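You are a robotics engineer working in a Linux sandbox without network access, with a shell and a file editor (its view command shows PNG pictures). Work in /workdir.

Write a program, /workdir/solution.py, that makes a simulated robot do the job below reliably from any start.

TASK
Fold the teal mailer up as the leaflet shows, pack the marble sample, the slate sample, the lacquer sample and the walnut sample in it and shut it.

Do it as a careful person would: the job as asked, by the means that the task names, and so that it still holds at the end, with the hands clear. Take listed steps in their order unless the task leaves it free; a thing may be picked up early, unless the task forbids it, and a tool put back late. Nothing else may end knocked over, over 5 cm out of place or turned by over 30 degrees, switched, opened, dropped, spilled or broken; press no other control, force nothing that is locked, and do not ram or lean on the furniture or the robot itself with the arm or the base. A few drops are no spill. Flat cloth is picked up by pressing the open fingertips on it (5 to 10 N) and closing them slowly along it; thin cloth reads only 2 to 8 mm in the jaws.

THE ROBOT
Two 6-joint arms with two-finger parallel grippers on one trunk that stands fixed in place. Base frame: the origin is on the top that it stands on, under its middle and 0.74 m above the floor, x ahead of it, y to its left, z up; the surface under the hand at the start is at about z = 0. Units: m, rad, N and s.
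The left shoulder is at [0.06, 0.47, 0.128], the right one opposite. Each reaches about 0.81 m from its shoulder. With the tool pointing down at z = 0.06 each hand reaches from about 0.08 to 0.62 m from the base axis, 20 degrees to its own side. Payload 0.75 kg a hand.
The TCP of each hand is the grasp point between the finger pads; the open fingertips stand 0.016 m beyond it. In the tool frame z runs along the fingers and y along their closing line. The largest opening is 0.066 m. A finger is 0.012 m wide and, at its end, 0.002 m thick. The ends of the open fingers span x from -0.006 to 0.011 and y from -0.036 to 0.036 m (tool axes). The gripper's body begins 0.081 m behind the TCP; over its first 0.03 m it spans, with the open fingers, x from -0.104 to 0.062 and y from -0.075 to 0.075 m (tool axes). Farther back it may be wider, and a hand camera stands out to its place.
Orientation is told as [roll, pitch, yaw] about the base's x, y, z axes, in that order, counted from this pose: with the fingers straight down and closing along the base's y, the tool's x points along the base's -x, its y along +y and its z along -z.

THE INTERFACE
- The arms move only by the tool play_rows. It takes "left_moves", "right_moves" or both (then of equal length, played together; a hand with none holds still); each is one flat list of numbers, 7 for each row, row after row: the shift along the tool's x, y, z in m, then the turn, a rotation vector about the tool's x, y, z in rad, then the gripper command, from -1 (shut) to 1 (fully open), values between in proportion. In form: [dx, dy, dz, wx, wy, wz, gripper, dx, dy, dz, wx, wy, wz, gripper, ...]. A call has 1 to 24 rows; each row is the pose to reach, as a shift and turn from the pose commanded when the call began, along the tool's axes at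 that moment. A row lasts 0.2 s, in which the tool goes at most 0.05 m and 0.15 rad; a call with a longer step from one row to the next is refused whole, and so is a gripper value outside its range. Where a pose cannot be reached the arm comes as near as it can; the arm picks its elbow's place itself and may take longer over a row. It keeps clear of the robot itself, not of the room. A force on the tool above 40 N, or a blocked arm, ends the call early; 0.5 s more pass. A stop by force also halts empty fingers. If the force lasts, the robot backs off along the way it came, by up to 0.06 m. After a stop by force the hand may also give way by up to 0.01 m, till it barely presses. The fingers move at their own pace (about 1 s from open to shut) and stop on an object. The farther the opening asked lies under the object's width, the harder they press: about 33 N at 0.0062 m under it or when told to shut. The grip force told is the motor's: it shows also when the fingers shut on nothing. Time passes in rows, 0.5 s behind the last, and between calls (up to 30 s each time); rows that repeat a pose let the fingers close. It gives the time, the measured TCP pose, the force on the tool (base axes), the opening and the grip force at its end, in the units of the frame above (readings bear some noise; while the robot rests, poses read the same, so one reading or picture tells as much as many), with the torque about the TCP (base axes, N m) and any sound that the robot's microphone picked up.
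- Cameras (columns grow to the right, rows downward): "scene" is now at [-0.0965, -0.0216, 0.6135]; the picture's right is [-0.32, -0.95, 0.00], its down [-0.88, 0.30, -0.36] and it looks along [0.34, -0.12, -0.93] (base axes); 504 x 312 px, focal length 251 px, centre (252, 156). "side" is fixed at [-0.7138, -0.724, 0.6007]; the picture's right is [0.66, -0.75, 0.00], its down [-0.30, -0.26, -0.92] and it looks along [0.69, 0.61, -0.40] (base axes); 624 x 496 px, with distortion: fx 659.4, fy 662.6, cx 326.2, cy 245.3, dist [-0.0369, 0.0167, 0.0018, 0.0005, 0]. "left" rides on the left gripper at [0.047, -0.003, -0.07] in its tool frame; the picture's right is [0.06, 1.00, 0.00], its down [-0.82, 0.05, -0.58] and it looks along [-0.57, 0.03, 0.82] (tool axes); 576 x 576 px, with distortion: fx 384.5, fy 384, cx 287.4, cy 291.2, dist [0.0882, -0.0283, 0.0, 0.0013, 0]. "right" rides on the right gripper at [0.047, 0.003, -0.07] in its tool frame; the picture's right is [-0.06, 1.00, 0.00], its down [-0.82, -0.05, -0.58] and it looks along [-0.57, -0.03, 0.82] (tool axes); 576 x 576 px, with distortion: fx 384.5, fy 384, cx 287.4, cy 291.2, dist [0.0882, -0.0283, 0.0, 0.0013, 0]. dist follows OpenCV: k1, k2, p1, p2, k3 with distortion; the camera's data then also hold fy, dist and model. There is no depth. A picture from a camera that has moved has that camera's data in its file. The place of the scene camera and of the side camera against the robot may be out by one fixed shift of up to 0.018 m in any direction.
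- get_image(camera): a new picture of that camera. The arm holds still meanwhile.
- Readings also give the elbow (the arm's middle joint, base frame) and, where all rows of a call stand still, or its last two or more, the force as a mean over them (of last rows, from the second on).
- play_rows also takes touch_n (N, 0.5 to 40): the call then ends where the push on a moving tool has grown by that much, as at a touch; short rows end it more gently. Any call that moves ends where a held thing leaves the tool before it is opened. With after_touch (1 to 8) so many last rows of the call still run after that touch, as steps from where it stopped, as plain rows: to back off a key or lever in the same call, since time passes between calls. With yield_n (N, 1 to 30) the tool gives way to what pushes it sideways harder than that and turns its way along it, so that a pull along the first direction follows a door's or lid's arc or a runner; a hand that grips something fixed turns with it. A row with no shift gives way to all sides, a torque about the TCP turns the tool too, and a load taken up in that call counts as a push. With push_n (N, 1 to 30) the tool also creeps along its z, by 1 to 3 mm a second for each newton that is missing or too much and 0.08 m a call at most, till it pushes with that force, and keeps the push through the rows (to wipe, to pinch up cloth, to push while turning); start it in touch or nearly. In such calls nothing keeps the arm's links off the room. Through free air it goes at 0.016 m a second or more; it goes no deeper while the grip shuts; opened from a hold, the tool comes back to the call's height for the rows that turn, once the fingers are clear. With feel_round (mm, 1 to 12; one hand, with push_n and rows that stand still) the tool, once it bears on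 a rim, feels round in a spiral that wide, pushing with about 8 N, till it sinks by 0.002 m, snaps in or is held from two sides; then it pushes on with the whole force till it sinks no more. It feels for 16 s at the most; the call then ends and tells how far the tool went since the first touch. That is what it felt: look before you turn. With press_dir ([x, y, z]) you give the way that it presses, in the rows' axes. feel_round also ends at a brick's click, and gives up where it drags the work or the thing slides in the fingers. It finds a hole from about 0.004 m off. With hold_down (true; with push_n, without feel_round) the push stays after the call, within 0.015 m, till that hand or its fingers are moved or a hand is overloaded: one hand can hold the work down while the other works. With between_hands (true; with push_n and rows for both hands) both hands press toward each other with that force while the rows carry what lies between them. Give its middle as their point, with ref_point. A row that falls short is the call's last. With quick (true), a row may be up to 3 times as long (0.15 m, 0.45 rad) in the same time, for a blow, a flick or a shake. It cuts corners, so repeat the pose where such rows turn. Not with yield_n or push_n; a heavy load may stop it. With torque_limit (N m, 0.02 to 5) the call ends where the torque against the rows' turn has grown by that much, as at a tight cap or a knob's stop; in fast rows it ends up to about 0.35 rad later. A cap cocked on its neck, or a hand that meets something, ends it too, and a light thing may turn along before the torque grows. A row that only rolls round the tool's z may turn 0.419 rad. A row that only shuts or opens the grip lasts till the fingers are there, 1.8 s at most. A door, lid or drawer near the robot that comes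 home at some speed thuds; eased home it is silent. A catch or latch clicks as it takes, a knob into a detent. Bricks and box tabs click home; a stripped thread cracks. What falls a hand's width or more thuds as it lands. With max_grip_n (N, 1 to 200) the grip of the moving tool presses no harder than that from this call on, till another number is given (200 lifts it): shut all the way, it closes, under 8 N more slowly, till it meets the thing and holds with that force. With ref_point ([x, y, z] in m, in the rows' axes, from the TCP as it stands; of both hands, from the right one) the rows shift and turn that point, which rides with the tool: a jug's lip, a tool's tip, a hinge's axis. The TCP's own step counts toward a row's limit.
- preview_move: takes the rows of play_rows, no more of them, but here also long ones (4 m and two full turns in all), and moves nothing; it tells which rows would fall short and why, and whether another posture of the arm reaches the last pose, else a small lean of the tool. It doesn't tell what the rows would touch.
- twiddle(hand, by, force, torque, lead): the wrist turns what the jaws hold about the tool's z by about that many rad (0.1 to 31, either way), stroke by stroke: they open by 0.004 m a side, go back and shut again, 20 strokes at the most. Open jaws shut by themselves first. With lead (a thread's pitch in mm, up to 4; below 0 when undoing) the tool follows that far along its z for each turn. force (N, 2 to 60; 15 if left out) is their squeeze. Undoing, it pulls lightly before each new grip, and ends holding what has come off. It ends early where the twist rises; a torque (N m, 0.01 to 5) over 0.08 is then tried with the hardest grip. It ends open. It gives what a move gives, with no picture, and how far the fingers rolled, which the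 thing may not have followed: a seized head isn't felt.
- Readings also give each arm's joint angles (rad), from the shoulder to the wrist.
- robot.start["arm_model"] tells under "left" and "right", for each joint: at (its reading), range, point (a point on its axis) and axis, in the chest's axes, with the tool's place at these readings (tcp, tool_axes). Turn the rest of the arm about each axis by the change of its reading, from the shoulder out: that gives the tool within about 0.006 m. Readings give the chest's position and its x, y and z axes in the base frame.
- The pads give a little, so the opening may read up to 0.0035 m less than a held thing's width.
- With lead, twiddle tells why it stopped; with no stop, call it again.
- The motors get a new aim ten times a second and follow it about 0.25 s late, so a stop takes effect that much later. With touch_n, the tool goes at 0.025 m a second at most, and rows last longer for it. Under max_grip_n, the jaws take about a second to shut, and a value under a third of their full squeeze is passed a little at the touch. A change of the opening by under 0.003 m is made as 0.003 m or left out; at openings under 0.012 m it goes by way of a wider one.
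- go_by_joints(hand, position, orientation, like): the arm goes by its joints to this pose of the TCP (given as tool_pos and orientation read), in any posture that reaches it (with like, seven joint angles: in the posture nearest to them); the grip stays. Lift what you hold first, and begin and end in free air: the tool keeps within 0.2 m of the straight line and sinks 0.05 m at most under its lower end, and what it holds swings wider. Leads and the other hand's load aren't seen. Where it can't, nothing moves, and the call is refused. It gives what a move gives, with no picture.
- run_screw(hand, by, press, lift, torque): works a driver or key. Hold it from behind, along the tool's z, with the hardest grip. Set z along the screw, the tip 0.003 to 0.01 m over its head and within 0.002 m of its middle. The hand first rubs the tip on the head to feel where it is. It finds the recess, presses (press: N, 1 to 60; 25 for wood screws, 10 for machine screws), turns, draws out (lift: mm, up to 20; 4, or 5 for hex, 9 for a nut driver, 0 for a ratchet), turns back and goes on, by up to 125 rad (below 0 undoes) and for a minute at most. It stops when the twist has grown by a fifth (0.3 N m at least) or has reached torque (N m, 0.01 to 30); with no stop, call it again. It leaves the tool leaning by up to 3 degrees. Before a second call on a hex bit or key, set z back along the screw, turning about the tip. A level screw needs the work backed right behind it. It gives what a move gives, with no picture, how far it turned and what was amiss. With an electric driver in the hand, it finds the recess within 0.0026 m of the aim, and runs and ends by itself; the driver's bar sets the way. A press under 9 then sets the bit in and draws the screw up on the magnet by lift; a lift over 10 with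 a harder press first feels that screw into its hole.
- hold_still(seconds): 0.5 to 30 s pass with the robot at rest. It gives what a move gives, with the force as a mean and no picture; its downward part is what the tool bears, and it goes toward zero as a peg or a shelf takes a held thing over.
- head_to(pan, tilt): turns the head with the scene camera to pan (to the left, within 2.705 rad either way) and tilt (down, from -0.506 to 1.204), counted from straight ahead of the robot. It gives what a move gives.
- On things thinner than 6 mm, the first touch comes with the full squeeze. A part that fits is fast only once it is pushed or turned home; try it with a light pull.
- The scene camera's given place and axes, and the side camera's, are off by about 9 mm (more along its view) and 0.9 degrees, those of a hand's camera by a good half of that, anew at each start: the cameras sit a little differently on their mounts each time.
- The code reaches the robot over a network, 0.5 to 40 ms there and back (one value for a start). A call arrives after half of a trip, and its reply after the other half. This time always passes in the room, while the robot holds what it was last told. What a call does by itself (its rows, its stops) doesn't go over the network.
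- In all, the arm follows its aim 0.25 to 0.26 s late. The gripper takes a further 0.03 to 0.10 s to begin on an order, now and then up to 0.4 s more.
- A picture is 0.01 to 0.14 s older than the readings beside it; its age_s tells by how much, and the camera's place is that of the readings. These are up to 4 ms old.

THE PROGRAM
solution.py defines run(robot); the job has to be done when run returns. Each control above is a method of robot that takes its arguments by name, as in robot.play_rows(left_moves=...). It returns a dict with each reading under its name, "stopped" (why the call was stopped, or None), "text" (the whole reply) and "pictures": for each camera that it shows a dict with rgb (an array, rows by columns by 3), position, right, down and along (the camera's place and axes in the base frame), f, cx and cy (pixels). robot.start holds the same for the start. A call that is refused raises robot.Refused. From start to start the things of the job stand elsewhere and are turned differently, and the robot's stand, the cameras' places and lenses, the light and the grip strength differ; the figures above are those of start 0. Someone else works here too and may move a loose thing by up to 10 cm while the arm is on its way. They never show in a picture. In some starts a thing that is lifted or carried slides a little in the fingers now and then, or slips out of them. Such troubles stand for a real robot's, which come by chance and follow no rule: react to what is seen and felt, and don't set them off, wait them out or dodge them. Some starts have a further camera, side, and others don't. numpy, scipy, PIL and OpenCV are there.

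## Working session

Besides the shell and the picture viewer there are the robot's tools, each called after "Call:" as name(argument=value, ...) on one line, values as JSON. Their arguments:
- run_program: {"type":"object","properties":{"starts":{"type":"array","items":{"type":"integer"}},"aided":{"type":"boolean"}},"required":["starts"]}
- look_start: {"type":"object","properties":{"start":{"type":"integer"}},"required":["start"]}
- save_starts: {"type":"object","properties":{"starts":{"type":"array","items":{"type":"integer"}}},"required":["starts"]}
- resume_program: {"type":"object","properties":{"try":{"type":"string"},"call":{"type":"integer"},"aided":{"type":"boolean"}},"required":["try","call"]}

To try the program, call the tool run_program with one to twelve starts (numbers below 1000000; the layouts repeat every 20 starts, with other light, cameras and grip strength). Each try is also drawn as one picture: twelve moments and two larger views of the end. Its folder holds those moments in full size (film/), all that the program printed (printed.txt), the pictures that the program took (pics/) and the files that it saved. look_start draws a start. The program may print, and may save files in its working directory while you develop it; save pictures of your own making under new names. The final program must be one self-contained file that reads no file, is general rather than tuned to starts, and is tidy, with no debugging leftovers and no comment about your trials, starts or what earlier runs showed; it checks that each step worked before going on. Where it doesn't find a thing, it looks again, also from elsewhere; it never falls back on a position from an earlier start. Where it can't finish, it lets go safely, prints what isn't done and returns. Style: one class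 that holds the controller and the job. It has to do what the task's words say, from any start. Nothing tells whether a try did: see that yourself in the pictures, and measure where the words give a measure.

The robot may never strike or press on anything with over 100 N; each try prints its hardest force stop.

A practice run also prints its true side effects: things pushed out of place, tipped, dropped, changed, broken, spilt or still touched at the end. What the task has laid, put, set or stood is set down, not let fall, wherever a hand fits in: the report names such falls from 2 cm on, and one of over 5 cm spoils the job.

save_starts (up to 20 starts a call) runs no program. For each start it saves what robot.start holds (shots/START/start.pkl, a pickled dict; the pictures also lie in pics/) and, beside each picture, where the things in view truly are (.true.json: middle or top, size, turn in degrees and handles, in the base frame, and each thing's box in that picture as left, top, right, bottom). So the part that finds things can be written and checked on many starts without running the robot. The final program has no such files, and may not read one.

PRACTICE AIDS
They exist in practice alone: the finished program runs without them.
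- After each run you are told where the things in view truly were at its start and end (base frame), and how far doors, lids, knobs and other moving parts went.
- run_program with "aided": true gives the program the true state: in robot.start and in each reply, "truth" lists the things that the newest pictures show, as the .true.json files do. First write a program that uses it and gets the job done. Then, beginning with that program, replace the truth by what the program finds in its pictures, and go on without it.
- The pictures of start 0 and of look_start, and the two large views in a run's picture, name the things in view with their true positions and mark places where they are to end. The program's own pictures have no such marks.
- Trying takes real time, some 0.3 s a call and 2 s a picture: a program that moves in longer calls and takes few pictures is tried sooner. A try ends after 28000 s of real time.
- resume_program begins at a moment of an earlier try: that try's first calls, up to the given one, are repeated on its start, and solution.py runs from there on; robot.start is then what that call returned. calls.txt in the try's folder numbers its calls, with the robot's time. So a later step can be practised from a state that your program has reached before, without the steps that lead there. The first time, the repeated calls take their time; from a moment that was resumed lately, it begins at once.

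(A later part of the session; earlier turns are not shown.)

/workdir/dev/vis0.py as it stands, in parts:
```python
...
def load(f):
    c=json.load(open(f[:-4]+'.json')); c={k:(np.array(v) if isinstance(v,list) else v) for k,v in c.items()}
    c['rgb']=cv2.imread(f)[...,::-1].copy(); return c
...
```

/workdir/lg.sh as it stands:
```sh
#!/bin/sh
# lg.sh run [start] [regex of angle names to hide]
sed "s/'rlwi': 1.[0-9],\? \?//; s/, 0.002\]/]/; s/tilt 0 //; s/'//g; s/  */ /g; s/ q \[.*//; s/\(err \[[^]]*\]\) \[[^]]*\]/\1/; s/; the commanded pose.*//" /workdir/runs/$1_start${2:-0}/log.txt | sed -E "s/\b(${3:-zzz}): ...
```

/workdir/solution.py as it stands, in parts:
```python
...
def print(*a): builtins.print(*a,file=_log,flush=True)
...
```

View /workdir/pics/a.png

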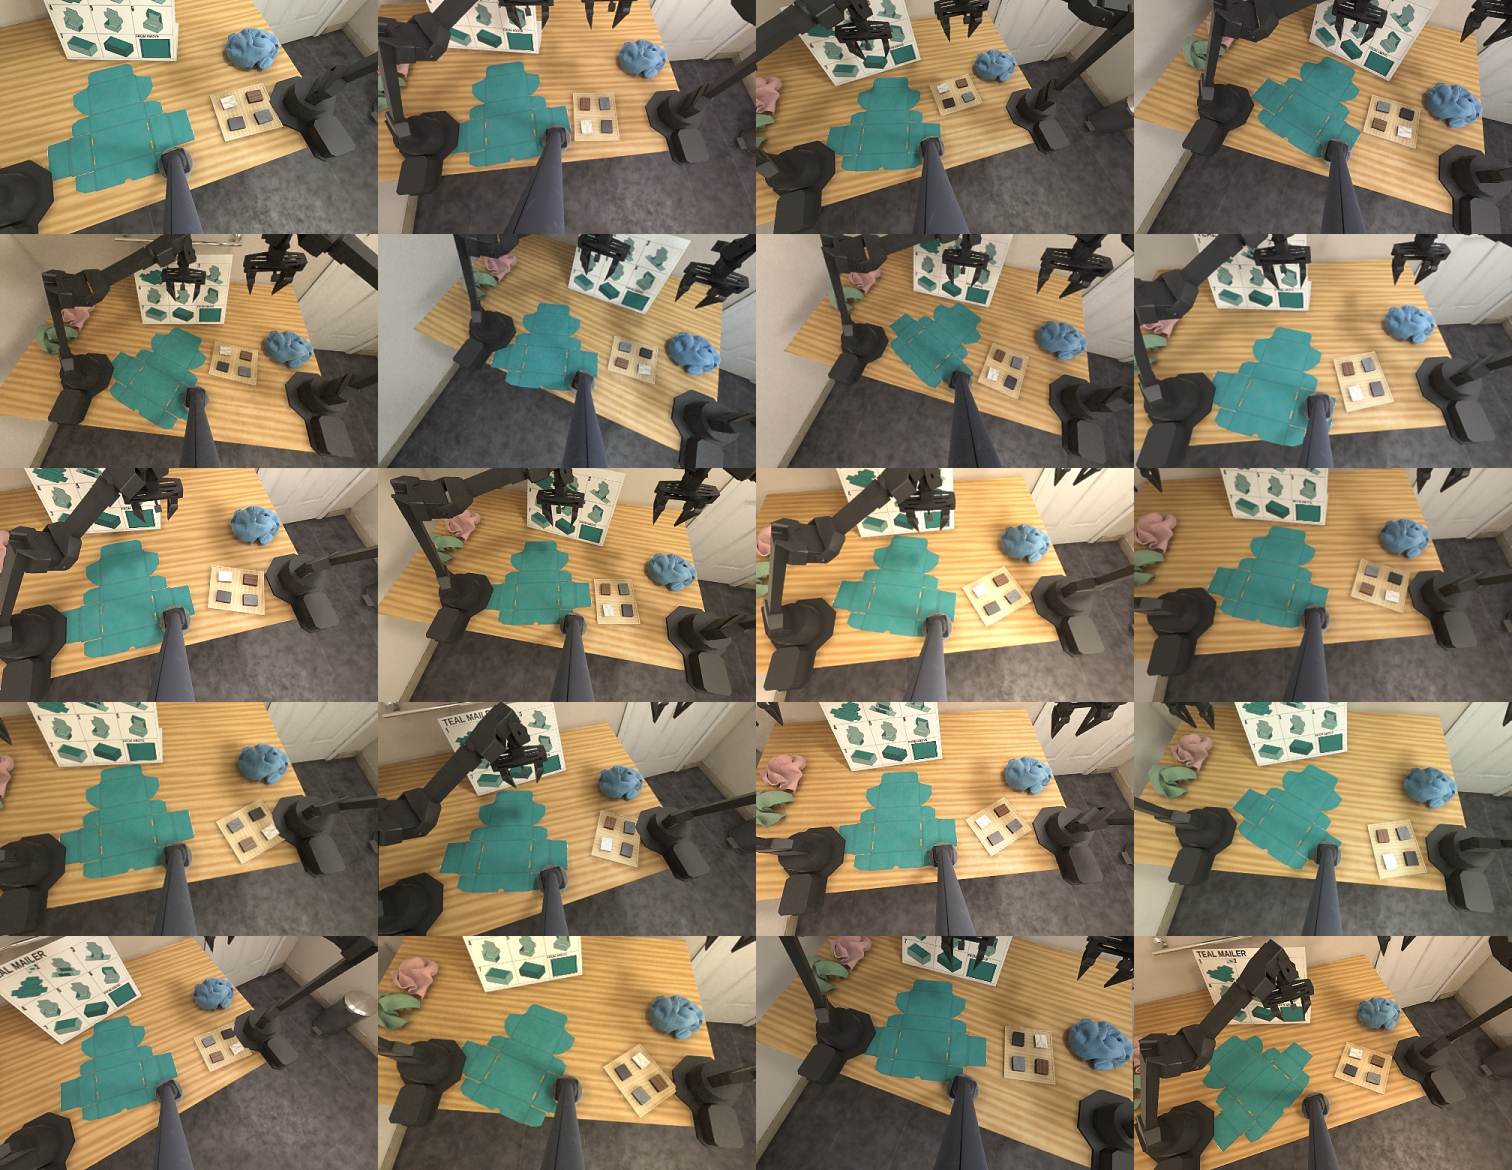

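```bash
cd /workdir/dev; for r in 034 035 040 046 054; do echo "== $r"; sed -n '/^def run/,$p' ../runs/${r}_start0/solution.py | grep -v "^FAKE"; done; cd ..; ./lg.sh 034 0 | head -32; echo; ./lg.sh 040 0 | head -60
```

```text
== 034
def run(robot):
    s=Job(robot,('032_start0','gripped')); s.look('start')
    s.turn_by_ear(); s.mark('raised')
    if s.ang['back wall']<80: return
    s.front_wall(); s.mark('front')
    return
    s.hold('left',-12,45,16,-90,14,90,0)
    s.go('right',shift(mm(0,-30,50))@s.arm['right'].goal,load=(0,0,0))
    s.slide(place(.275,.215,0),['left']); s.ease('left')
    s.fold_ear('right','back'); s.fold_ear('right','front'); s.mark('ears')
    if min(s.ang['right back ear'],s.ang['right front ear'])<50: return
    s.pry('right','right inner wall',mm(-25,-226,0),49,90,0,5,64); s.look('side off',('scene','right'))
    s.slide(place(.27,.19,0),['left']); s.ease('left'); s.mark('pried')
    s.side_wall('right'); s.mark('pinched')
    s.go('right',s.arm['right'].goal,.03,hold=2); s.look('let go',('scene','right'))
'slid':[{'B':(.25,.21,0)},{'B':(.275,.215,0)},{'B':(.27,.19,0)}],'front off':{'front wall':14},'rest front wall':{'front wall':93,'right front ear':-15,'left front ear':-15},'rest right back ear':{'right back ear':66},'rest right front ear':{'right front ear':66},'side off':{'right wall top':0,'right inner wall':25}}
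== 035
def run(robot):
    s=Job(robot,('034_start0','held')); s.look('start')
    s.overfold(); s.mark('raised')
    if s.ang['back wall']<80: return
    s.front_wall(); s.mark('front')
    return
    s.hold('left',-12,45,16,-90,14,90,0)
    s.go('right',shift(mm(0,-30,50))@s.arm['right'].goal,load=(0,0,0))
    s.slide(place(.275,.215,0),['left']); s.ease('left')
    s.fold_ear('right','back'); s.fold_ear('right','front'); s.mark('ears')
    if min(s.ang['right back ear'],s.ang['right front ear'])<50: return
    s.pry('right','right inner wall',mm(-25,-226,0),49,90,0,5,64); s.look('side off',('scene','right'))
    s.slide(place(.27,.19,0),['left']); s.ease('left'); s.mark('pried')
    s.side_wall('right'); s.mark('pinched')
    s.go('right',s.arm['right'].goal,.03,hold=2); s.look('let go',('scene','right'))
'slid':[{'B':(.25,.21,0)},{'B':(.275,.215,0)},{'B':(.27,.19,0)}],'front off':{'front wall':14},'rest front wall':{'front wall':93,'right front ear':-15,'left front ear':-15},'rest right back ear':{'right back ear':66},'rest right front ear':{'right front ear':66},'side off':{'right wall top':0,'right inner wall':25}}
== 040
def run(robot):
    s=Job(robot,('034_start0','held')); s.overfold(); s.mark('raised')
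    s.front_wall(); s.mark('front')
    s.grip_front(); s.mark('upright')
    s.fold_ear('right','back'); s.mark('rbe')
    s.fold_ear('right','front'); s.mark('ears')
== 046
def run(robot):
    s=Job(robot,('040_start0','upright')); s.look('start'); h='right'; a=s.arm[h]
    s.fold_ear(h,'back'); s.fold_ear(h,'front'); s.mark('ears')
    s.pry('right','right inner wall',mm(-25,-226,0),49,90,0,5,64); s.look('side off',('scene','right'))
    s.slide(place(.27,.19,0),['left']); s.mark('pried')
    s.nudge('right'); s.mark('nudged')
    s.side_wall('right'); s.mark('pinched')
    s.options={'max_grip_n':14}; s.lean_on(h,6); s.options={}
    for f in (12,18):
        s.play(right=[(a.goal,None,(0,0,-f))]*2); s.show(h,'push %d'%f); s.look('',('scene',h))
== 054
def run(robot):
    s=Job(robot,('050_start0','pushed')); s.look('start'); h='left'; a=s.arm[h]
    s.go(h,s.where(h),.04,hold=2,load=(0,0,0)); s.go(h,shift(Z*.07)@a.goal); s.go(h,shift(Y*.1)@a.goal)
    s.grip_front('right')
    s.carry('right',place(.25,.085,-1)); s.mark('moved')
    s.fold_ear(h,'back'); s.fold_ear(h,'front'); s.mark('ears')
    if min(s.ang['left front ear'],s.ang['left back ear'])<75: return
    s.carry('right',place(.25,.09,-10))
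    s.pry(h,'left inner wall',mm(-20,226,0),49,-90,180,5,64); s.look('side off',('scene',h)); s.mark('pried')
    s.side_wall(h); s.mark('latched')
TR start t 63.8 [0.081, 0.196] -2.9 {rbe: 51.5, lowa: 0.8}
swung 90 r tip [ 63.6 -114.2 41.1] err [-3.8 -1.8 -2.7] F [5.6, -3.0, 0.9] w 0.0018
TR 90 t 68.7 [0.08, 0.195] -3.7 {rbe: -21.3, bwa: 90.2, lowa: 0.8}
swung 52 r tip [ 85.4 -113.6 33.4] err [-1.8 -0.3 -1.8] F [-2.0, 0.8, 2.7] w 0.0018
swung 52 r tip [ 88. -113.6 33.9] err [ 0.8 -0.6 -1.4] F [-4.5, -6.0, 2.0] w 0.0018
TR carried t 74.8 [0.204, 0.203] 1.6 {rbe: 3.2, bwa: 51.5}
bear 12 z -1.2 l tip [-109.9 -48.7 2.9] err [-3.3 1.3 -0.2] F [-2.0, 2.5, 23.4] w 0.0
eased l tip [-109.9 -48.7 2.9] err [-3.3 1.3 -0.2] F [-2.0, 1.2, 23.5] w 0.0
TR held t 93.9 [0.205, 0.204] 1.6 {rbe: 3.0, bwa: 51.4}
MARK held call 78 t 94.9
swung 141 r tip [ 32.9 -113.1 32.6] err [-0.4 -1.7 -1.5] F [-1.0, -7.6, 17.3] w 0.0018
TR 141 t 99.4 [0.206, 0.203] 1.3 {rbe: -24.4, bwa: 139.8}
TR retreated t 101.3 [0.205, 0.203] 1.9 {rbe: -24.6, bwa: 141.9}
swung 157 r tip [ 30.6 -110.1 31.4] err [ 3.7 -0.9 2.8] F [-2.7, -5.0, 19.0] w 0.003
TR 157 t 103.1 [0.204, 0.203] 2.6 {rbe: -36.0, rowa: 0.6, bwa: 148.4}
 r tip [ 29.1 -109.4 29.1] err [ 2.4 -0.1 0.2] F [0.7, -1.7, 19.7] w 0.0018
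 l tip [-178.2 -20.9 10.1] err [ 3.1 1. -5.1] F [0.9, 1.7, 1.2] w 0.0
TR dwelt t 113.8 [0.201, 0.204, 0.01] 4.9 tilt 5 {rbe: -43.6, rowa: 5.1, rfe: 4.8, bwa: 152.5}
swung 92 r tip [ 63.7 -111.9 41.1] err [-1.2 0.5 -2.9] F [-4.9, -6.0, 1.0] w 0.0018
TR back t 117.6 [0.188, 0.198, 0.013] 12.1 tilt 6 {rbe: -9.5, rlwi: 6.1, rowa: 5.7, bwa: 91.9, l: 1.5, rfe: 3.7}
TR ear t 121.3 [0.262, 0.236, 0.016] -29.8 tilt 7 {rbe: -27.6, rlwi: 0.9, rowa: 5.4, rwat: 1.3, rfe: 3.2, riwa: 1.1, bwa: 87.5, l: 1.2}
TR open t 122.9 [0.264, 0.233] -29.3 {rbe: -10.5, rlwi: 0.9, rowa: 0.6, rwat: 1.2, rfe: 1.3, riwa: 1.0, bwa: 86.8, l: 1.2}
TR released t 124.8 [0.264, 0.233] -29.3 {rbe: -10.5, rfe: 1.3, rlwi: 0.9, riwa: 1.0, rwat: 1.2, rowa: 0.6, l: 1.2, bwa: 86.8}
MARK raised call 105 t 125.8
 TEXT left hand out of reach, approached as far as the arm can: row 5 (row 5: the arm would meet the robots body; short by 0.016 m and 0.052 rad)
 TEXT left hand out of reach, approached as far as the arm can: row 1 (row 1: the arm would meet the robots body; short by 0.012 m and 0.017 rad)
 TEXT left hand out of reach, approached as far as the arm can: row 1 (row 1: the arm would meet the robots body; short by 0.018 m and 0.07 rad)
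bear 12 z 11.3 l tip [-111.2 -57.9 15.7] err [0. 0. 0.] F [-1.5, -2.7, -1.6] w 0.0
eased l tip [-111. -58.6 16.5] err [-0.1 -0.6 0.8] F [-2.3, -3.2, -2.2] w 0.0
TR slid t 131.2 [0.264, 0.233] -29.3 {rfe: 1.3, rbe: -10.5, rlwi: 0.9, rowa: 0.6, riwa: 1.0, rwat: 1.2, bwa: 86.8, l: 1.2}
slid l tip [-117.6 -88.7 10. ] err [-3.7 4.7 -5.4] F [1.0, 3.0, 0.8] w 0.0
TR slid t 132.8 [0.264, 0.233] -29.3 {rfe: 1.3, rbe: -10.5, rlwi: 0.9, rowa: 0.6, rwat: 1.2, riwa: 1.0, l: 1.2, bwa: 86.8}

swung 156 r tip [ 31.7 -111.8 32.1] err [ 4.5 -2.4 3.1] F [-2.3, -10.0, 23.0] w 0.0036
TR 157 t 100.0 [0.206, 0.203] 1.2 {rbe: -32.8, bwa: 145.2}
 r tip [ 29.5 -109.8 30.1] err [ 1.8 -1.3 1.2] F [-3.0, -5.7, 20.2] w 0.0024
 l tip [-111.2 -49.9 3. ] err [-3.3 1.4 -0.1] F [-1.8, 0.9, 23.3] w 0.0
TR dwelt t 109.5 [0.206, 0.203] 1.5 {rbe: -36.2, l: -6.0, tf: -1.2, bwa: 149.6}
swung 92 r tip [ 63.1 -113.2 42.6] err [-1.7 -0.7 -1.4] F [-4.6, -9.2, 2.5] w 0.0018
TR back t 113.1 [0.206, 0.203] 1.1 {rbe: -17.1, bwa: 92.0}
 r tip [ 45.9 -104.5 41.8] err [-1. 1.2 -2.1] F [-1.0, -6.6, 4.2] w 0.0018
TR ear t 120.1 [0.206, 0.204] 1.6 {rbe: 53.9, bwa: 89.7}
TR open t 122.9 [0.206, 0.204] 1.9 {rbe: 19.0, bwa: 88.3}
TR released t 124.7 [0.206, 0.204] 1.9 {rbe: 19.0, bwa: 88.3}
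MARK raised call 98 t 125.8
TR slid t 127.5 [0.256, 0.21] 0.8 {rbe: 18.6, bwa: 83.7}
slid l tip [-109.5 -47.6 3.2] err [-2.5 2.3 0.1] F [-4.2, -1.8, 12.9] w 0.0
lean 12 l tip [-109.4 -47.6 3.1] err [ 0.1 0.1 -0.2] F [-0.9, -4.6, 20.4] w 0.0
lean 22 r tip [ 3.5 -114.8 1. ] err [ 0. -0.4 -0.2] F [4.4, 9.4, 18.9] w 0.0
TR held t 140.9 [0.256, 0.21] 0.8 {rbe: 18.6, bwa: 83.7}
lean 5 l tip [-119.9 -73.4 27. ] err [-0.1 0. -0. ] F [-2.7, -0.9, 15.8] w 0.0642
slid l tip [-106.3 -72.7 28.2] err [-2.2 1.3 1. ] F [-11.7, -0.8, 6.9] w 0.066
pried l tip [-87.8 -72.5 69.7] err [-6. 1.5 -5.3] F [-10.6, 2.0, -0.1] w 0.066
TR pried t 154.1 [0.259, 0.208] -0.1 {rbe: 18.6, fwa: 41.6, bwa: 83.7}
TR front off t 154.9 [0.259, 0.208] -0.1 {rbe: 18.6, fwa: 15.3, bwa: 83.7}
swept 52 l tip [-96.6 -75. 39.8] err [-0.5 -1.6 0. ] F [-3.6, 0.9, -4.9] w 0.0
TR t 160.5 [0.26, 0.208, 0.004] -0.2 tilt 2 {rowa: 1.7, rbe: 18.6, fwa: 54.4, bwa: 83.6}
swept 98 l tip [-52.6 -75.1 53.8] err [ 4.1 -1.5 2.1] F [-4.6, -5.4, -3.4] w 0.0
TR t 162.6 [0.26, 0.208, 0.003] -0.3 tilt 1 {rowa: 0.6, rbe: 18.6, fwa: 103.7, bwa: 83.6}
swept 145 l tip [-21.4 -72.8 36.8] err [-1.4 0.2 4.5] F [-10.5, 8.4, 15.9] w 0.0
TR t 164.8 [0.26, 0.208] -0.3 {rfe: -6.8, rbe: 18.6, fwa: 141.1, bwa: 83.6, lfe: -5.6}
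dwelt l tip [-20.3 -71.9 31.1] err [-0.1 1.1 -1.1] F [0.6, -1.7, 3.8] w 0.0
TR at 145 t 179.1 [0.26, 0.207] -0.5 {rbe: 18.6, rfe: -27.8, fwa: 146.8, bwa: 83.6, lfe: -27.8}
TR rest front wall t 181.6 [0.26, 0.207] -0.5 {rbe: 18.6, rfe: -15.8, fwa: 88.3, bwa: 83.6, lfe: -15.8}
MARK front call 153 t 183.6
gripped l tip [-62.4 51.9 33.4] err [-1. -0. 0.4] F [-0.8, 1.4, 1.0] w 0.0018
lean 15 l tip [-62.8 51.9 33.2] err [-0.4 -0. -0.2] F [0.8, -5.9, 13.4] w 0.0018
TR front gripped t 206.4 [0.26, 0.207] -0.4 {rbe: 18.5, fwa: 90.2, lfe: -15.8, rfe: -15.8}
MARK upright call 167 t 207.4
behind r tip [ 73.6 -138.5 18.2] err [ 0. -0.3 -1. ] F [-3.1, -6.5, 0.5] w 0.0
swept 43 r tip [ 39.2 -129.4 15.9] err [-2. -0.1 -6. ] F [4.4, 4.0, -2.7] w 0.0
TR t 221.7 [0.26, 0.207] -0.6 {rbe: 47.3, fwa: 90.0, lfe: -15.8, rfe: -15.8}
swept 90 r tip [ 23.8 -99.1 20.1] err [-0.4 0.2 -2.9] F [-2.3, -7.0, 0.9] w 0.0
TR t 223.8 [0.26, 0.207] -0.6 {rbe: 90.9, fwa: 90.0, lfe: -15.8, rfe: -15.8, bwa: 81.2}
swept 136 r tip [ 33.6 -65.8 18.3] err [ 4.5 -1.3 -4.6] F [-2.5, -8.3, 0.2] w 0.0
TR t 226.0 [0.26, 0.207] -0.6 {rbe: 140.4, fwa: 90.0, lfe: -15.8, bwa: 79.6, rfe: -15.8}
dwelt r tip [ 27.6 -63.5 25. ] err [-1.3 0.8 2. ] F [1.8, 3.7, -1.9] w 0.0
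TR at 136 t 240.3 [0.26, 0.208] -0.4 {rbe: 133.6, fwa: 90.0, lfe: -15.8, bwa: 75.3, rfe: -15.8}
TR rest right back ear t 242.8 [0.26, 0.208] -0.5 {rbe: 78.7, fwa: 90.0, lfe: -15.8, rfe: -15.8}
MARK rbe call 192 t 243.9
behind r tip [ -95.4 -128.1 20.3] err [-0.8 -0.7 -1.3] F [1.8, 4.5, -2.5] w 0.0
swept 16 r tip [ -58.9 -136.4 20.8] err [-2.2 1.9 1.3] F [-4.3, -5.4, 1.0] w 0.0
TR t 253.5 [0.26, 0.208] -0.5 {rfe: 20.1, fwa: 90.0, lfe: -15.8, rbe: 78.6, bwa: 73.0}
swept 76 r tip [ -23.2 -108.6 17.6] err [ 1.3 0.7 -0.5] F [-2.6, -7.9, 1.1] w 0.0
TR t 256.0 [0.26, 0.208] -0.5 {rfe: 76.9, fwa: 90.1, lfe: -15.8, rbe: 78.6, bwa: 73.0}
swept 136 r tip [-27.5 -66. 16.8] err [-3. -0.3 -2.5] F [-0.6, -8.8, 1.9] w 0.0
TR t 258.5 [0.26, 0.208] -0.5 {rfe: 152.7, fwa: 90.0, lfe: -15.8, rbe: 78.6, bwa: 73.0}
dwelt r tip [-25.5 -67.2 15.4] err [-1. -1.5 -3.8] F [1.6, 2.4, -1.8] w 0.0
TR at 136 t 272.9 [0.259, 0.208] -0.5 {rfe: 143.6, fwa: 89.8, lfe: -15.7, rbe: 78.6, bwa: 73.0, lbe: -16.2}
TR rest right front ear t 275.4 [0.259, 0.208] -0.5 {rfe: 88.8, fwa: 89.8, lfe: -15.7, rbe: 78.6, bwa: 73.0, lbe: -16.2}
MARK ears call 219 t 276.4
```

```bash
cd /workdir/dev; for r in 027 028 029 031 032; do echo "== $r"; sed -n '/^def run/,$p' ../runs/${r}_start0/solution.py | grep -v "^FAKE\|^'" | head -8; done; cd ..; ls runs | tr '\n' ' ' | sed 's/_start/s/g'; ./lg.sh 032 0 | head -22; python3 - <<'E'
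import json,glob
for k in range(20):
    T={t['name']:t for f in glob.glob('/workdir/shots/%d/pics/*.true.json'%k) for t in (lambda d:d if isinstance(d,list) else d['things'])(json.load(open(f)))}
    m=T['teal mailer']; b=T['sample board']
    print(k,m['centre'][:2],m['yaw']+90,'board',b['centre'][:2],b['yaw'],[ (n,t['centre'][:2]) for n,t in T.items() if 'leaf' in n or 'pyj' in n])
E
```

```text
== 027
def run(robot):
    s=Job(robot,('026_start0','raised')); s.look()
    e=mm(92,-152,0)
    for tilt,w,push,down in((35,0,5,5),(44,0,5,5),(35,.04,5,5),(44,.04,5,5),(50,.06,5,5),(25,.04,5,5),(35,.04,3,2),(35,.04,8,5),(50,.06,9,7),(35,0,8,5)):
        trial(s,'right','right back ear',e,tilt,100,w,push,down)
        if push>5: s.look()
== 028
def run(robot):
    s=Job(robot,('026_start0','raised')); s.look()
    e=mm(92,-152,0)
    for tilt,heading,w,push,down in((35,92,0,5,5),(35,92,.04,5,5),(25,92,.04,5,5),(35,92,.04,8,5),(35,92,0,8,5),(48,115,0,5,5),(48,115,.04,5,5),(54,110,.06,8,5)):
        trial(s,'right','right back ear',e,tilt,heading,w,push,down)
        s.look()
== 029
def run(robot):
    s=Job(robot,('026_start0','raised')); s.look('start')
    s.raise_back_wall(); s.mark('raised')
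    if s.ang['back wall']<40: return
    s.back_wall(); s.mark('back')
== 031
def run(robot):
    s=Job(robot,('030_start0','raised')); s.look('start')
    s.back_wall(); s.mark('back')
    if s.ang['back wall']<72: return
    s.front_wall(); s.mark('front')
== 032
def run(robot):
    s=Job(robot,('026_start0','raised')); s.look('start')
    s.raise_back_wall(); s.mark('raised')
    if s.ang['back wall']<72: return
    s.front_wall(); s.mark('front')
002s0 003s0 004s0 005s0 006s0 007s0 008s0 009s0 010s0 011s0 012s0 013s0 013s9 014s0 015s0 016s0 016s9 017s0 018s0 019s0 020s0 021s0 022s0 023s0 024s0 025s0 026s0 027s0 028s0 029s0 030s0 031s0 032s0 033s0 034s0 035s0 036s0 037s0 038s0 039s0 040s0 041s0 042s0 043s0 044s0 045s0 046s0 047s0 048s0 049s0 050s0 051s0 052s0 053s0 054s0 055s0 056s0 057s0 058s0 059s0 060s0 061s0 062s0 TR start t 38.6 [0.081, 0.195] -3.6 {rbe: 0.8, lowa: 0.8}
bear 5 z -1.5 r tip [ 81.6 -147.8 23.8] err [-2.2 -4.1 -0.2] F [-2.5, -12.3, 16.2] w 0.0645
slid r tip [ 86.3 -134. 24.3] err [ 2.5 -2.8 0.2] F [-3.1, -21.3, 15.5] w 0.0654
pried r tip [ 87.1 -109.2 69.6] err [ 3.4 -0.1 0.7] F [-2.1, -9.5, 4.7] w 0.0654
TR pried t 55.0 [0.082, 0.196] -2.7 {rbe: 52.9, lowa: 0.8}
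TR off t 55.8 [0.082, 0.196] -2.6 {rbe: 22.6, lowa: 0.8}
grip r tip [ 103.2 -105.7 12.2] err [-0.6 0.5 -3.5] F [1.8, 12.2, 0.1] w 0.0018
MARK gripped call 58 t 63.8
swung 90 r tip [ 64.1 -113.9 41. ] err [-3.3 -1.7 -2.9] F [5.2, -2.4, 0.8] w 0.0018
TR 90 t 68.5 [0.08, 0.196] -3.3 {rbe: -20.9, bwa: 89.7, lowa: 0.8}
swung 52 r tip [ 91.5 -111.6 33.7] err [0.9 1. 1.2] F [-2.4, -3.6, 5.7] w 0.0018
swung 52 r tip [ 88.3 -110.4 32.9] err [-2.2 2.2 0.2] F [-5.1, -5.2, 4.6] w 0.0021
TR carried t 74.3 [0.179, 0.199] 2.7 {rbe: -8.5, fwa: 0.9, bwa: 51.4, lowa: 0.6, l: -0.8}
bear 12 z -1.4 l tip [-109.2 -49.1 2.6] err [-2.6 0.8 -0.2] F [-1.0, -0.8, 23.9] w 0.0
eased l tip [-109.2 -49.1 2.7] err [-2.6 0.8 -0.1] F [-1.4, -1.4, 19.8] w 0.0
TR held t 93.6 [0.18, 0.199, 0.003] 2.8 tilt 1 {rbe: -10.1, fwa: 1.2, bwa: 49.9, l: -0.8}
MARK held call 77 t 94.6
swung 141 r tip [ 31.1 -113.7 31.5] err [-1.4 -1.9 -1.7] F [-1.2, -6.4, 18.1] w 0.0018
TR 141 t 99.4 [0.18, 0.198] 2.3 {rbe: -21.1, l: 0.7, bwa: 140.1}
 r tip [ 31.3 -111.4 30.4] err [-2.2 -0.8 -3. ] F [-1.6, -9.6, 15.3] w 0.0021
 l tip [-109.3 -49.2 2.7] err [-2.6 0.7 -0.1] F [-2.4, 0.1, 21.1] w 0.0
TR dwelt t 110.1 [0.179, 0.199] 2.7 {rbe: -21.1, l: 0.7, bwa: 142.7}
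0 [0.125, 0.146] -2.0 board [0.098, -0.274] 176.0 [('blue pyjama top', [0.324, -0.4])]
1 [0.065, 0.177] 5.0 board [0.083, -0.159] -95.0 [('mailer leaflet', [0.532, 0.238]), ('blue pyjama top', [0.324, -0.4])]
2 [0.103, 0.174] -13.0 board [0.224, -0.167] -176.0 [('mailer leaflet', [0.534, 0.164]), ('blue pyjama top', [0.324, -0.4])]Traceback (most recent call last):
  File "<stdin>", line 4, in <module>
KeyError: 'sample board'
```

```bash
cd /workdir && ls && ls dev && wc -l dev/core1.py dev/model1.py dev/aid1.py dev/job2.py && cat dev/core1.py
```

```text
dev
lg.sh
pics
runs
shots
solution.py
start0
aid1.py
base0.py
base1.py
cal0.pkl
cal9.pkl
calfit.py
calfit2.py
core1.py
d1.py
dry.sh
exp14.py
exp16.py
exp18.py
exp19.py
exp20.py
exp21.py
exp22.py
exp25.py
exp26.py
exp27.py
exp28.py
exp29.py
exp31.py
exp32.py
exp33.py
exp34.py
exp36.py
exp38.py
exp40.py
exp41.py
exp42.py
exp43.py
exp44.py
exp45.py
exp47.py
exp49.py
exp51.py
exp55.py
exp56.py
exp57.py
exp58.py
exp59.py
exp60.py
exp61.py
exp62.py
fake.py
fit0.py
job1.py
job2.py
kin.py
lay.py
mk.sh
model1.py
p1.py
p10.py
p11.py
p12.py
p13.py
p14.py
p15.py
p16.py
p17.py
p18.py
p19.py
p2.py
p20.py
p21.py
p3.py
p4.py
p5.py
p6.py
p7.py
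p8.py
p9.py
plan.py
rec.py
trk.py
trk2.py
trk3.py
trk4.py
vis0.py
  168 dev/core1.py
   47 dev/model1.py
   52 dev/aid1.py
  288 dev/job2.py
  555 total
import re
from types import SimpleNamespace
import cv2
import numpy as np
from scipy.spatial.transform import Rotation
A = np.array
rad, deg = np.radians, np.degrees
HANDS = ('left', 'right')
JOINTS = [0, 1, 3, 4, 5, 6]
FRICTION = A([.0045, .026, .008, 0., 0., .002])
STIFFNESS = A([95., 265., 200., 25., 45., 10.])
TIP = A([.005, 0., .016])
JAW = .066
X, Y, Z = np.eye(3)

def unit(v): return np.asarray(v, float) / np.linalg.norm(v)
def pose(rotation=np.eye(3), position=(0, 0, 0)):
    T = np.eye(4); T[:3, :3] = rotation; T[:3, 3] = position
    return T
def shift(v): return pose(position=v)
def spin(v): return cv2.Rodrigues(np.asarray(v, float))[0]
def turn(axis, angle, point=(0, 0, 0)):
    R = spin(np.asarray(axis, float) * angle)
    return pose(R, point - R @ point)
def rotvec(R): return Rotation.from_matrix(R[:3, :3]).as_rotvec()
def inv(T): return pose(T[:3, :3].T, -T[:3, :3].T @ T[:3, 3])
def at(T, p): return np.asarray(p, float) @ T[:3, :3].T + T[:3, 3]
def gap(a, b): return np.r_[b[:3, 3] - a[:3, 3], rotvec(b[:3, :3] @ a[:3, :3].T)]
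def blend(a, b, t):
    d = gap(a, b) * t
    return pose(spin(d[3:]) @ a[:3, :3], a[:3, 3] + d[:3])
def tool(point, along, closing, spot=TIP):
    z = unit(along); y = unit(closing - z * (z @ closing))
    R = np.c_[np.cross(y, z), y, z]
    return pose(R, point - R @ spot)
def lean(tilt, heading):
    t, h = rad(tilt), rad(heading)
    return A([np.sin(t) * np.cos(h), np.sin(t) * np.sin(h), -np.cos(t)])
def hand(point, tilt, heading, roll=0, finger=0.):
    along = lean(tilt, heading)
    return tool(point, along, spin(along * rad(roll)) @ lean(tilt + 90, heading), TIP + Y * finger)
def mm(*v): return A(v, float) / 1000
def place(x, y, yaw): return pose(spin(Z * rad(yaw)), (x, y, 0))
def ramp(t, knots):
    knots = A(knots, float)
    return [np.interp(t, knots[:, 0], column) for column in knots.T[1:]]

class Core:
    def __init__(s, robot):
        s.robot, s.last, s.arm = robot, robot.start, {}
        chest = A(robot.start['chest position'])
        for h in HANDS:
            m = (robot.start.get('arm_model') or s.models)[h]
            axis = A(m['axis'])[JOINTS]
            s.arm[h] = SimpleNamespace(zero=A(m['at'])[JOINTS], range=A(m['range'])[JOINTS], point=A(m['point'])[JOINTS] + chest,
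                axis=axis / np.linalg.norm(axis, axis=1)[:, None], home=pose(Rotation.from_matrix(A(m['tool_axes']).T).as_matrix(), m['tcp'] + chest),
                offset=np.zeros(6), mount=np.eye(4), slack=np.zeros(6), trim=np.zeros(6), lags=[], load=np.zeros(3), opening=s.last[h + '_grip_width'])
            s.resync(h)
    def fk(s, h, q):
        a = s.arm[h]; T = np.eye(4); P = np.empty((6, 3)); W = np.empty((6, 3))
        for i in range(6):
            P[i], W[i] = at(T, a.point[i]), T[:3, :3] @ a.axis[i]
            T = T @ turn(a.axis[i], q[i] - a.zero[i], a.point[i])
        T = T @ a.home
        return T, np.r_[np.cross(W, T[:3, 3] - P).T, W.T]
    def ik(s, h, goal, q):
        w = A([1, 1, 1, .2, .2, .2]); lo, hi = s.arm[h].range.T
        for _ in range(40):
            T, J = s.fk(h, q); e = gap(T, goal) * w; J = J * w[:, None]
            if e @ e < 1e-9: break
            d = J.T @ np.linalg.solve(J @ J.T + 5e-5 * np.eye(6), e)
            q = np.clip(q + d * min(1, .4 / max(abs(d).max(), 1e-9)), lo, hi)
        return q, np.sqrt(e @ e)
    def read(s, h):
        return pose(Rotation.from_euler('xyz', s.last[h + '_orientation']).as_matrix() @ np.diag([-1., 1, -1]), s.last[h + '_tool_pos'])
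    def joints(s, h): return s.ik(h, s.read(h), A(s.last[h + '_joint angles'])[JOINTS])[0]
    def where(s, h): return s.fk(h, s.joints(h) + s.arm[h].offset)[0]
    def resync(s, h):
        a = s.arm[h]; a.aim = s.read(h); a.q = s.joints(h); a.goal = s.where(h); a.slack = np.zeros(6); a.trim = np.zeros(6); a.load = np.zeros(3)
    def line(s, h, goal, opening=None, start=None, step=.035, load=None):
        a = s.arm[h]; start = a.goal if start is None else start; d = gap(start, goal)
        n = max(1, int(np.ceil(max(np.linalg.norm(d[:3]) / step, np.linalg.norm(d[3:]) / min(.11, step * 8)))))
        return [(blend(start, goal, k / n), opening, load) for k in range(1, n + 1)]
    def aims(s, h, path):
        a = s.arm[h]; out = []
        for T, opening, load in path:
            q, miss = s.ik(h, T, a.q + a.offset)
            s.miss = max(getattr(s, 'miss', 0), miss)
            a.load = a.load if load is None else A(load, float)
            a.opening = a.opening if opening is None else opening
            J = s.fk(h, q)[1]; strain = J[:3].T @ a.load / STIFFNESS
            q = q - a.offset
            a.trim *= np.exp(-abs(q - a.q) / .03)
            a.slack = np.clip(a.slack + (q - a.q) / .004, -1, 1); a.q, a.goal = q, T
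            a.drag = FRICTION * a.slack
            a.drag[1] *= max(.15, np.hypot(*(at(T, -.2 * Z) - a.point[1])[:2]) - .05)
            weight = A([w * (np.exp(-((q - p) ** 2) @ [1, 6, 3, 3, 2, .3] / .8) + .02) for p, w, _ in a.lags]).reshape(-1, 6)
            bias = (weight * A([r for _, _, r in a.lags]).reshape(-1, 6)).sum(0) / (weight.sum(0) + .3)
            a.lead = a.drag + bias + a.trim + strain
            out.append((s.fk(h, q + a.lead)[0], a.opening))
        return out
    def play(s, **paths):
        n = max(map(len, paths.values()))
        return s.send({h: s.aims(h, p + p[-1:] * (n - len(p))) for h, p in paths.items()})
    def send(s, aims):
        rows = {h: [] for h in aims}; before = {h: s.arm[h].aim for h in aims}
        for k in range(len(next(iter(aims.values())))):
            d = A([gap(before[h], p[k][0]) for h, p in aims.items()])
            m = 1 + int(max(np.linalg.norm(d[:, :3], axis=1).max() / .048, np.linalg.norm(d[:, 3:], axis=1).max() / .145))
            for h, p in aims.items():
                rows[h] += [(blend(before[h], p[k][0], j / m), p[k][1]) for j in range(1, m + 1)]; before[h] = p[k][0]
        for i in range(0, len(rows[h]), 24):
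            moves = {}
            for h in rows:
                back = inv(s.arm[h].aim); moves[h + '_moves'] = flat = []
                for T, opening in rows[h][i:i + 24]:
                    D = back @ T; flat += [*D[:3, 3].tolist(), *rotvec(D).tolist(), float(np.clip(2 * opening / JAW - 1, -1, 1))]
                s.arm[h].aim = T
            s.last = s.robot.play_rows(**moves, **getattr(s, "options", {})); s.called()
            notes = [l for l in s.last['text'].split('\n') if 'short' in l or 'stopped' in l or l.split(':')[0] not in s.last and not l.startswith(('stops so far', 'head'))]
            if s.miss > .002: print('   ik miss', round(s.miss, 3)); s.miss = 0
            if notes: print('   TEXT', ' | '.join(notes)[:500])
            if 'left the tool' in s.last['text']:
                done = i + int(re.search(r'in row (\d+)', s.last['text'])[1]) - 1; n = len(rows[h]) - done
                rest = {h: rows[h][done:] if h in rows else [(a.aim, a.opening)] * n for h, a in s.arm.items()}
                for h in HANDS: s.arm[h].aim = s.read(h)
                return s.send(rest)
            if s.last['stopped'] or 'short' in s.last['text']:
                for h in (HANDS if s.last['stopped'] else rows): s.resync(h)
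                return False
        return True
    def called(s): pass
    def learn(s, h, before):
        a = s.arm[h]; q = s.joints(h); lag = a.q + a.lead - q - a.drag
        moved = (abs(q - before) > .004) & ((q - before) * a.slack > 0) | (FRICTION == 0)
        if abs(lag).max() < .06: a.lags = a.lags[-60:] + [(q, moved * 1., lag)]
    def settle(s, h, tolerance=.0012, tries=3):
        a = s.arm[h]
        for k in range(tries):
            if np.linalg.norm(gap(s.where(h), a.goal)[:3]) < tolerance: return
            e = a.q - s.joints(h); back = (e * a.slack < 0) & (abs(e) > .002) & (FRICTION > 0)
            a.slack = np.where(back, np.sign(e), a.slack)
            a.trim = np.where(back, 0, a.trim + np.where((e * a.slack > 0) | (FRICTION == 0), .8 * e, 0))
            s.play(**{h: [(a.goal, None, None)]})
    def insist(s, h, tolerance=.0012, tries=3):
        a = s.arm[h]
        for _ in range(tries):
            if np.linalg.norm(gap(s.where(h), a.goal)[:3]) < tolerance: return
            a.trim += .9 * (a.q - s.joints(h))
            s.play(**{h: [(a.goal, None, None)]})
    def go(s, h, goal, opening=None, step=.035, exact=False, load=None, hold=0):
        p = s.line(h, goal, opening, step=step, load=load); before = s.joints(h)
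        ok = s.play(**{h: p + p[-1:] * hold})
        if ok and exact is not None and not s.arm[h].load.any(): s.learn(h, before)
        if ok and exact: s.settle(h)
        return ok
    def posture(s, h, goal):
        shoulder = s.arm[h].point[0]; wrist = at(goal, -.2 * Z) - shoulder
        waist = np.arctan2(wrist[1], wrist[0]) * s.arm[h].axis[0][2]
        found = [s.ik(h, goal, A([waist, .2, 1.9, 0, 1., roll])) for roll in (0, -2, 2)]
        return min(found, key=lambda f: f[1] * 1e3 + abs(f[0][3]) + (f[0][4] < 0))[0]
    def swing(s, h, goal, opening=None):
        a = s.arm[h]; start, end = a.q + a.offset, s.posture(h, goal)
        n = 1 + int(max(abs(end - start) * [12, 12, 10, 7, 7, 6]))
        return s.play(**{h: [(s.fk(h, start + (end - start) * k / n)[0], opening, (0, 0, 0)) for k in range(1, n + 1)]})
    def wait(s, seconds):
        while seconds > 0:
            s.last = s.robot.hold_still(seconds=min(seconds, 30)); seconds -= 30; s.called()
```

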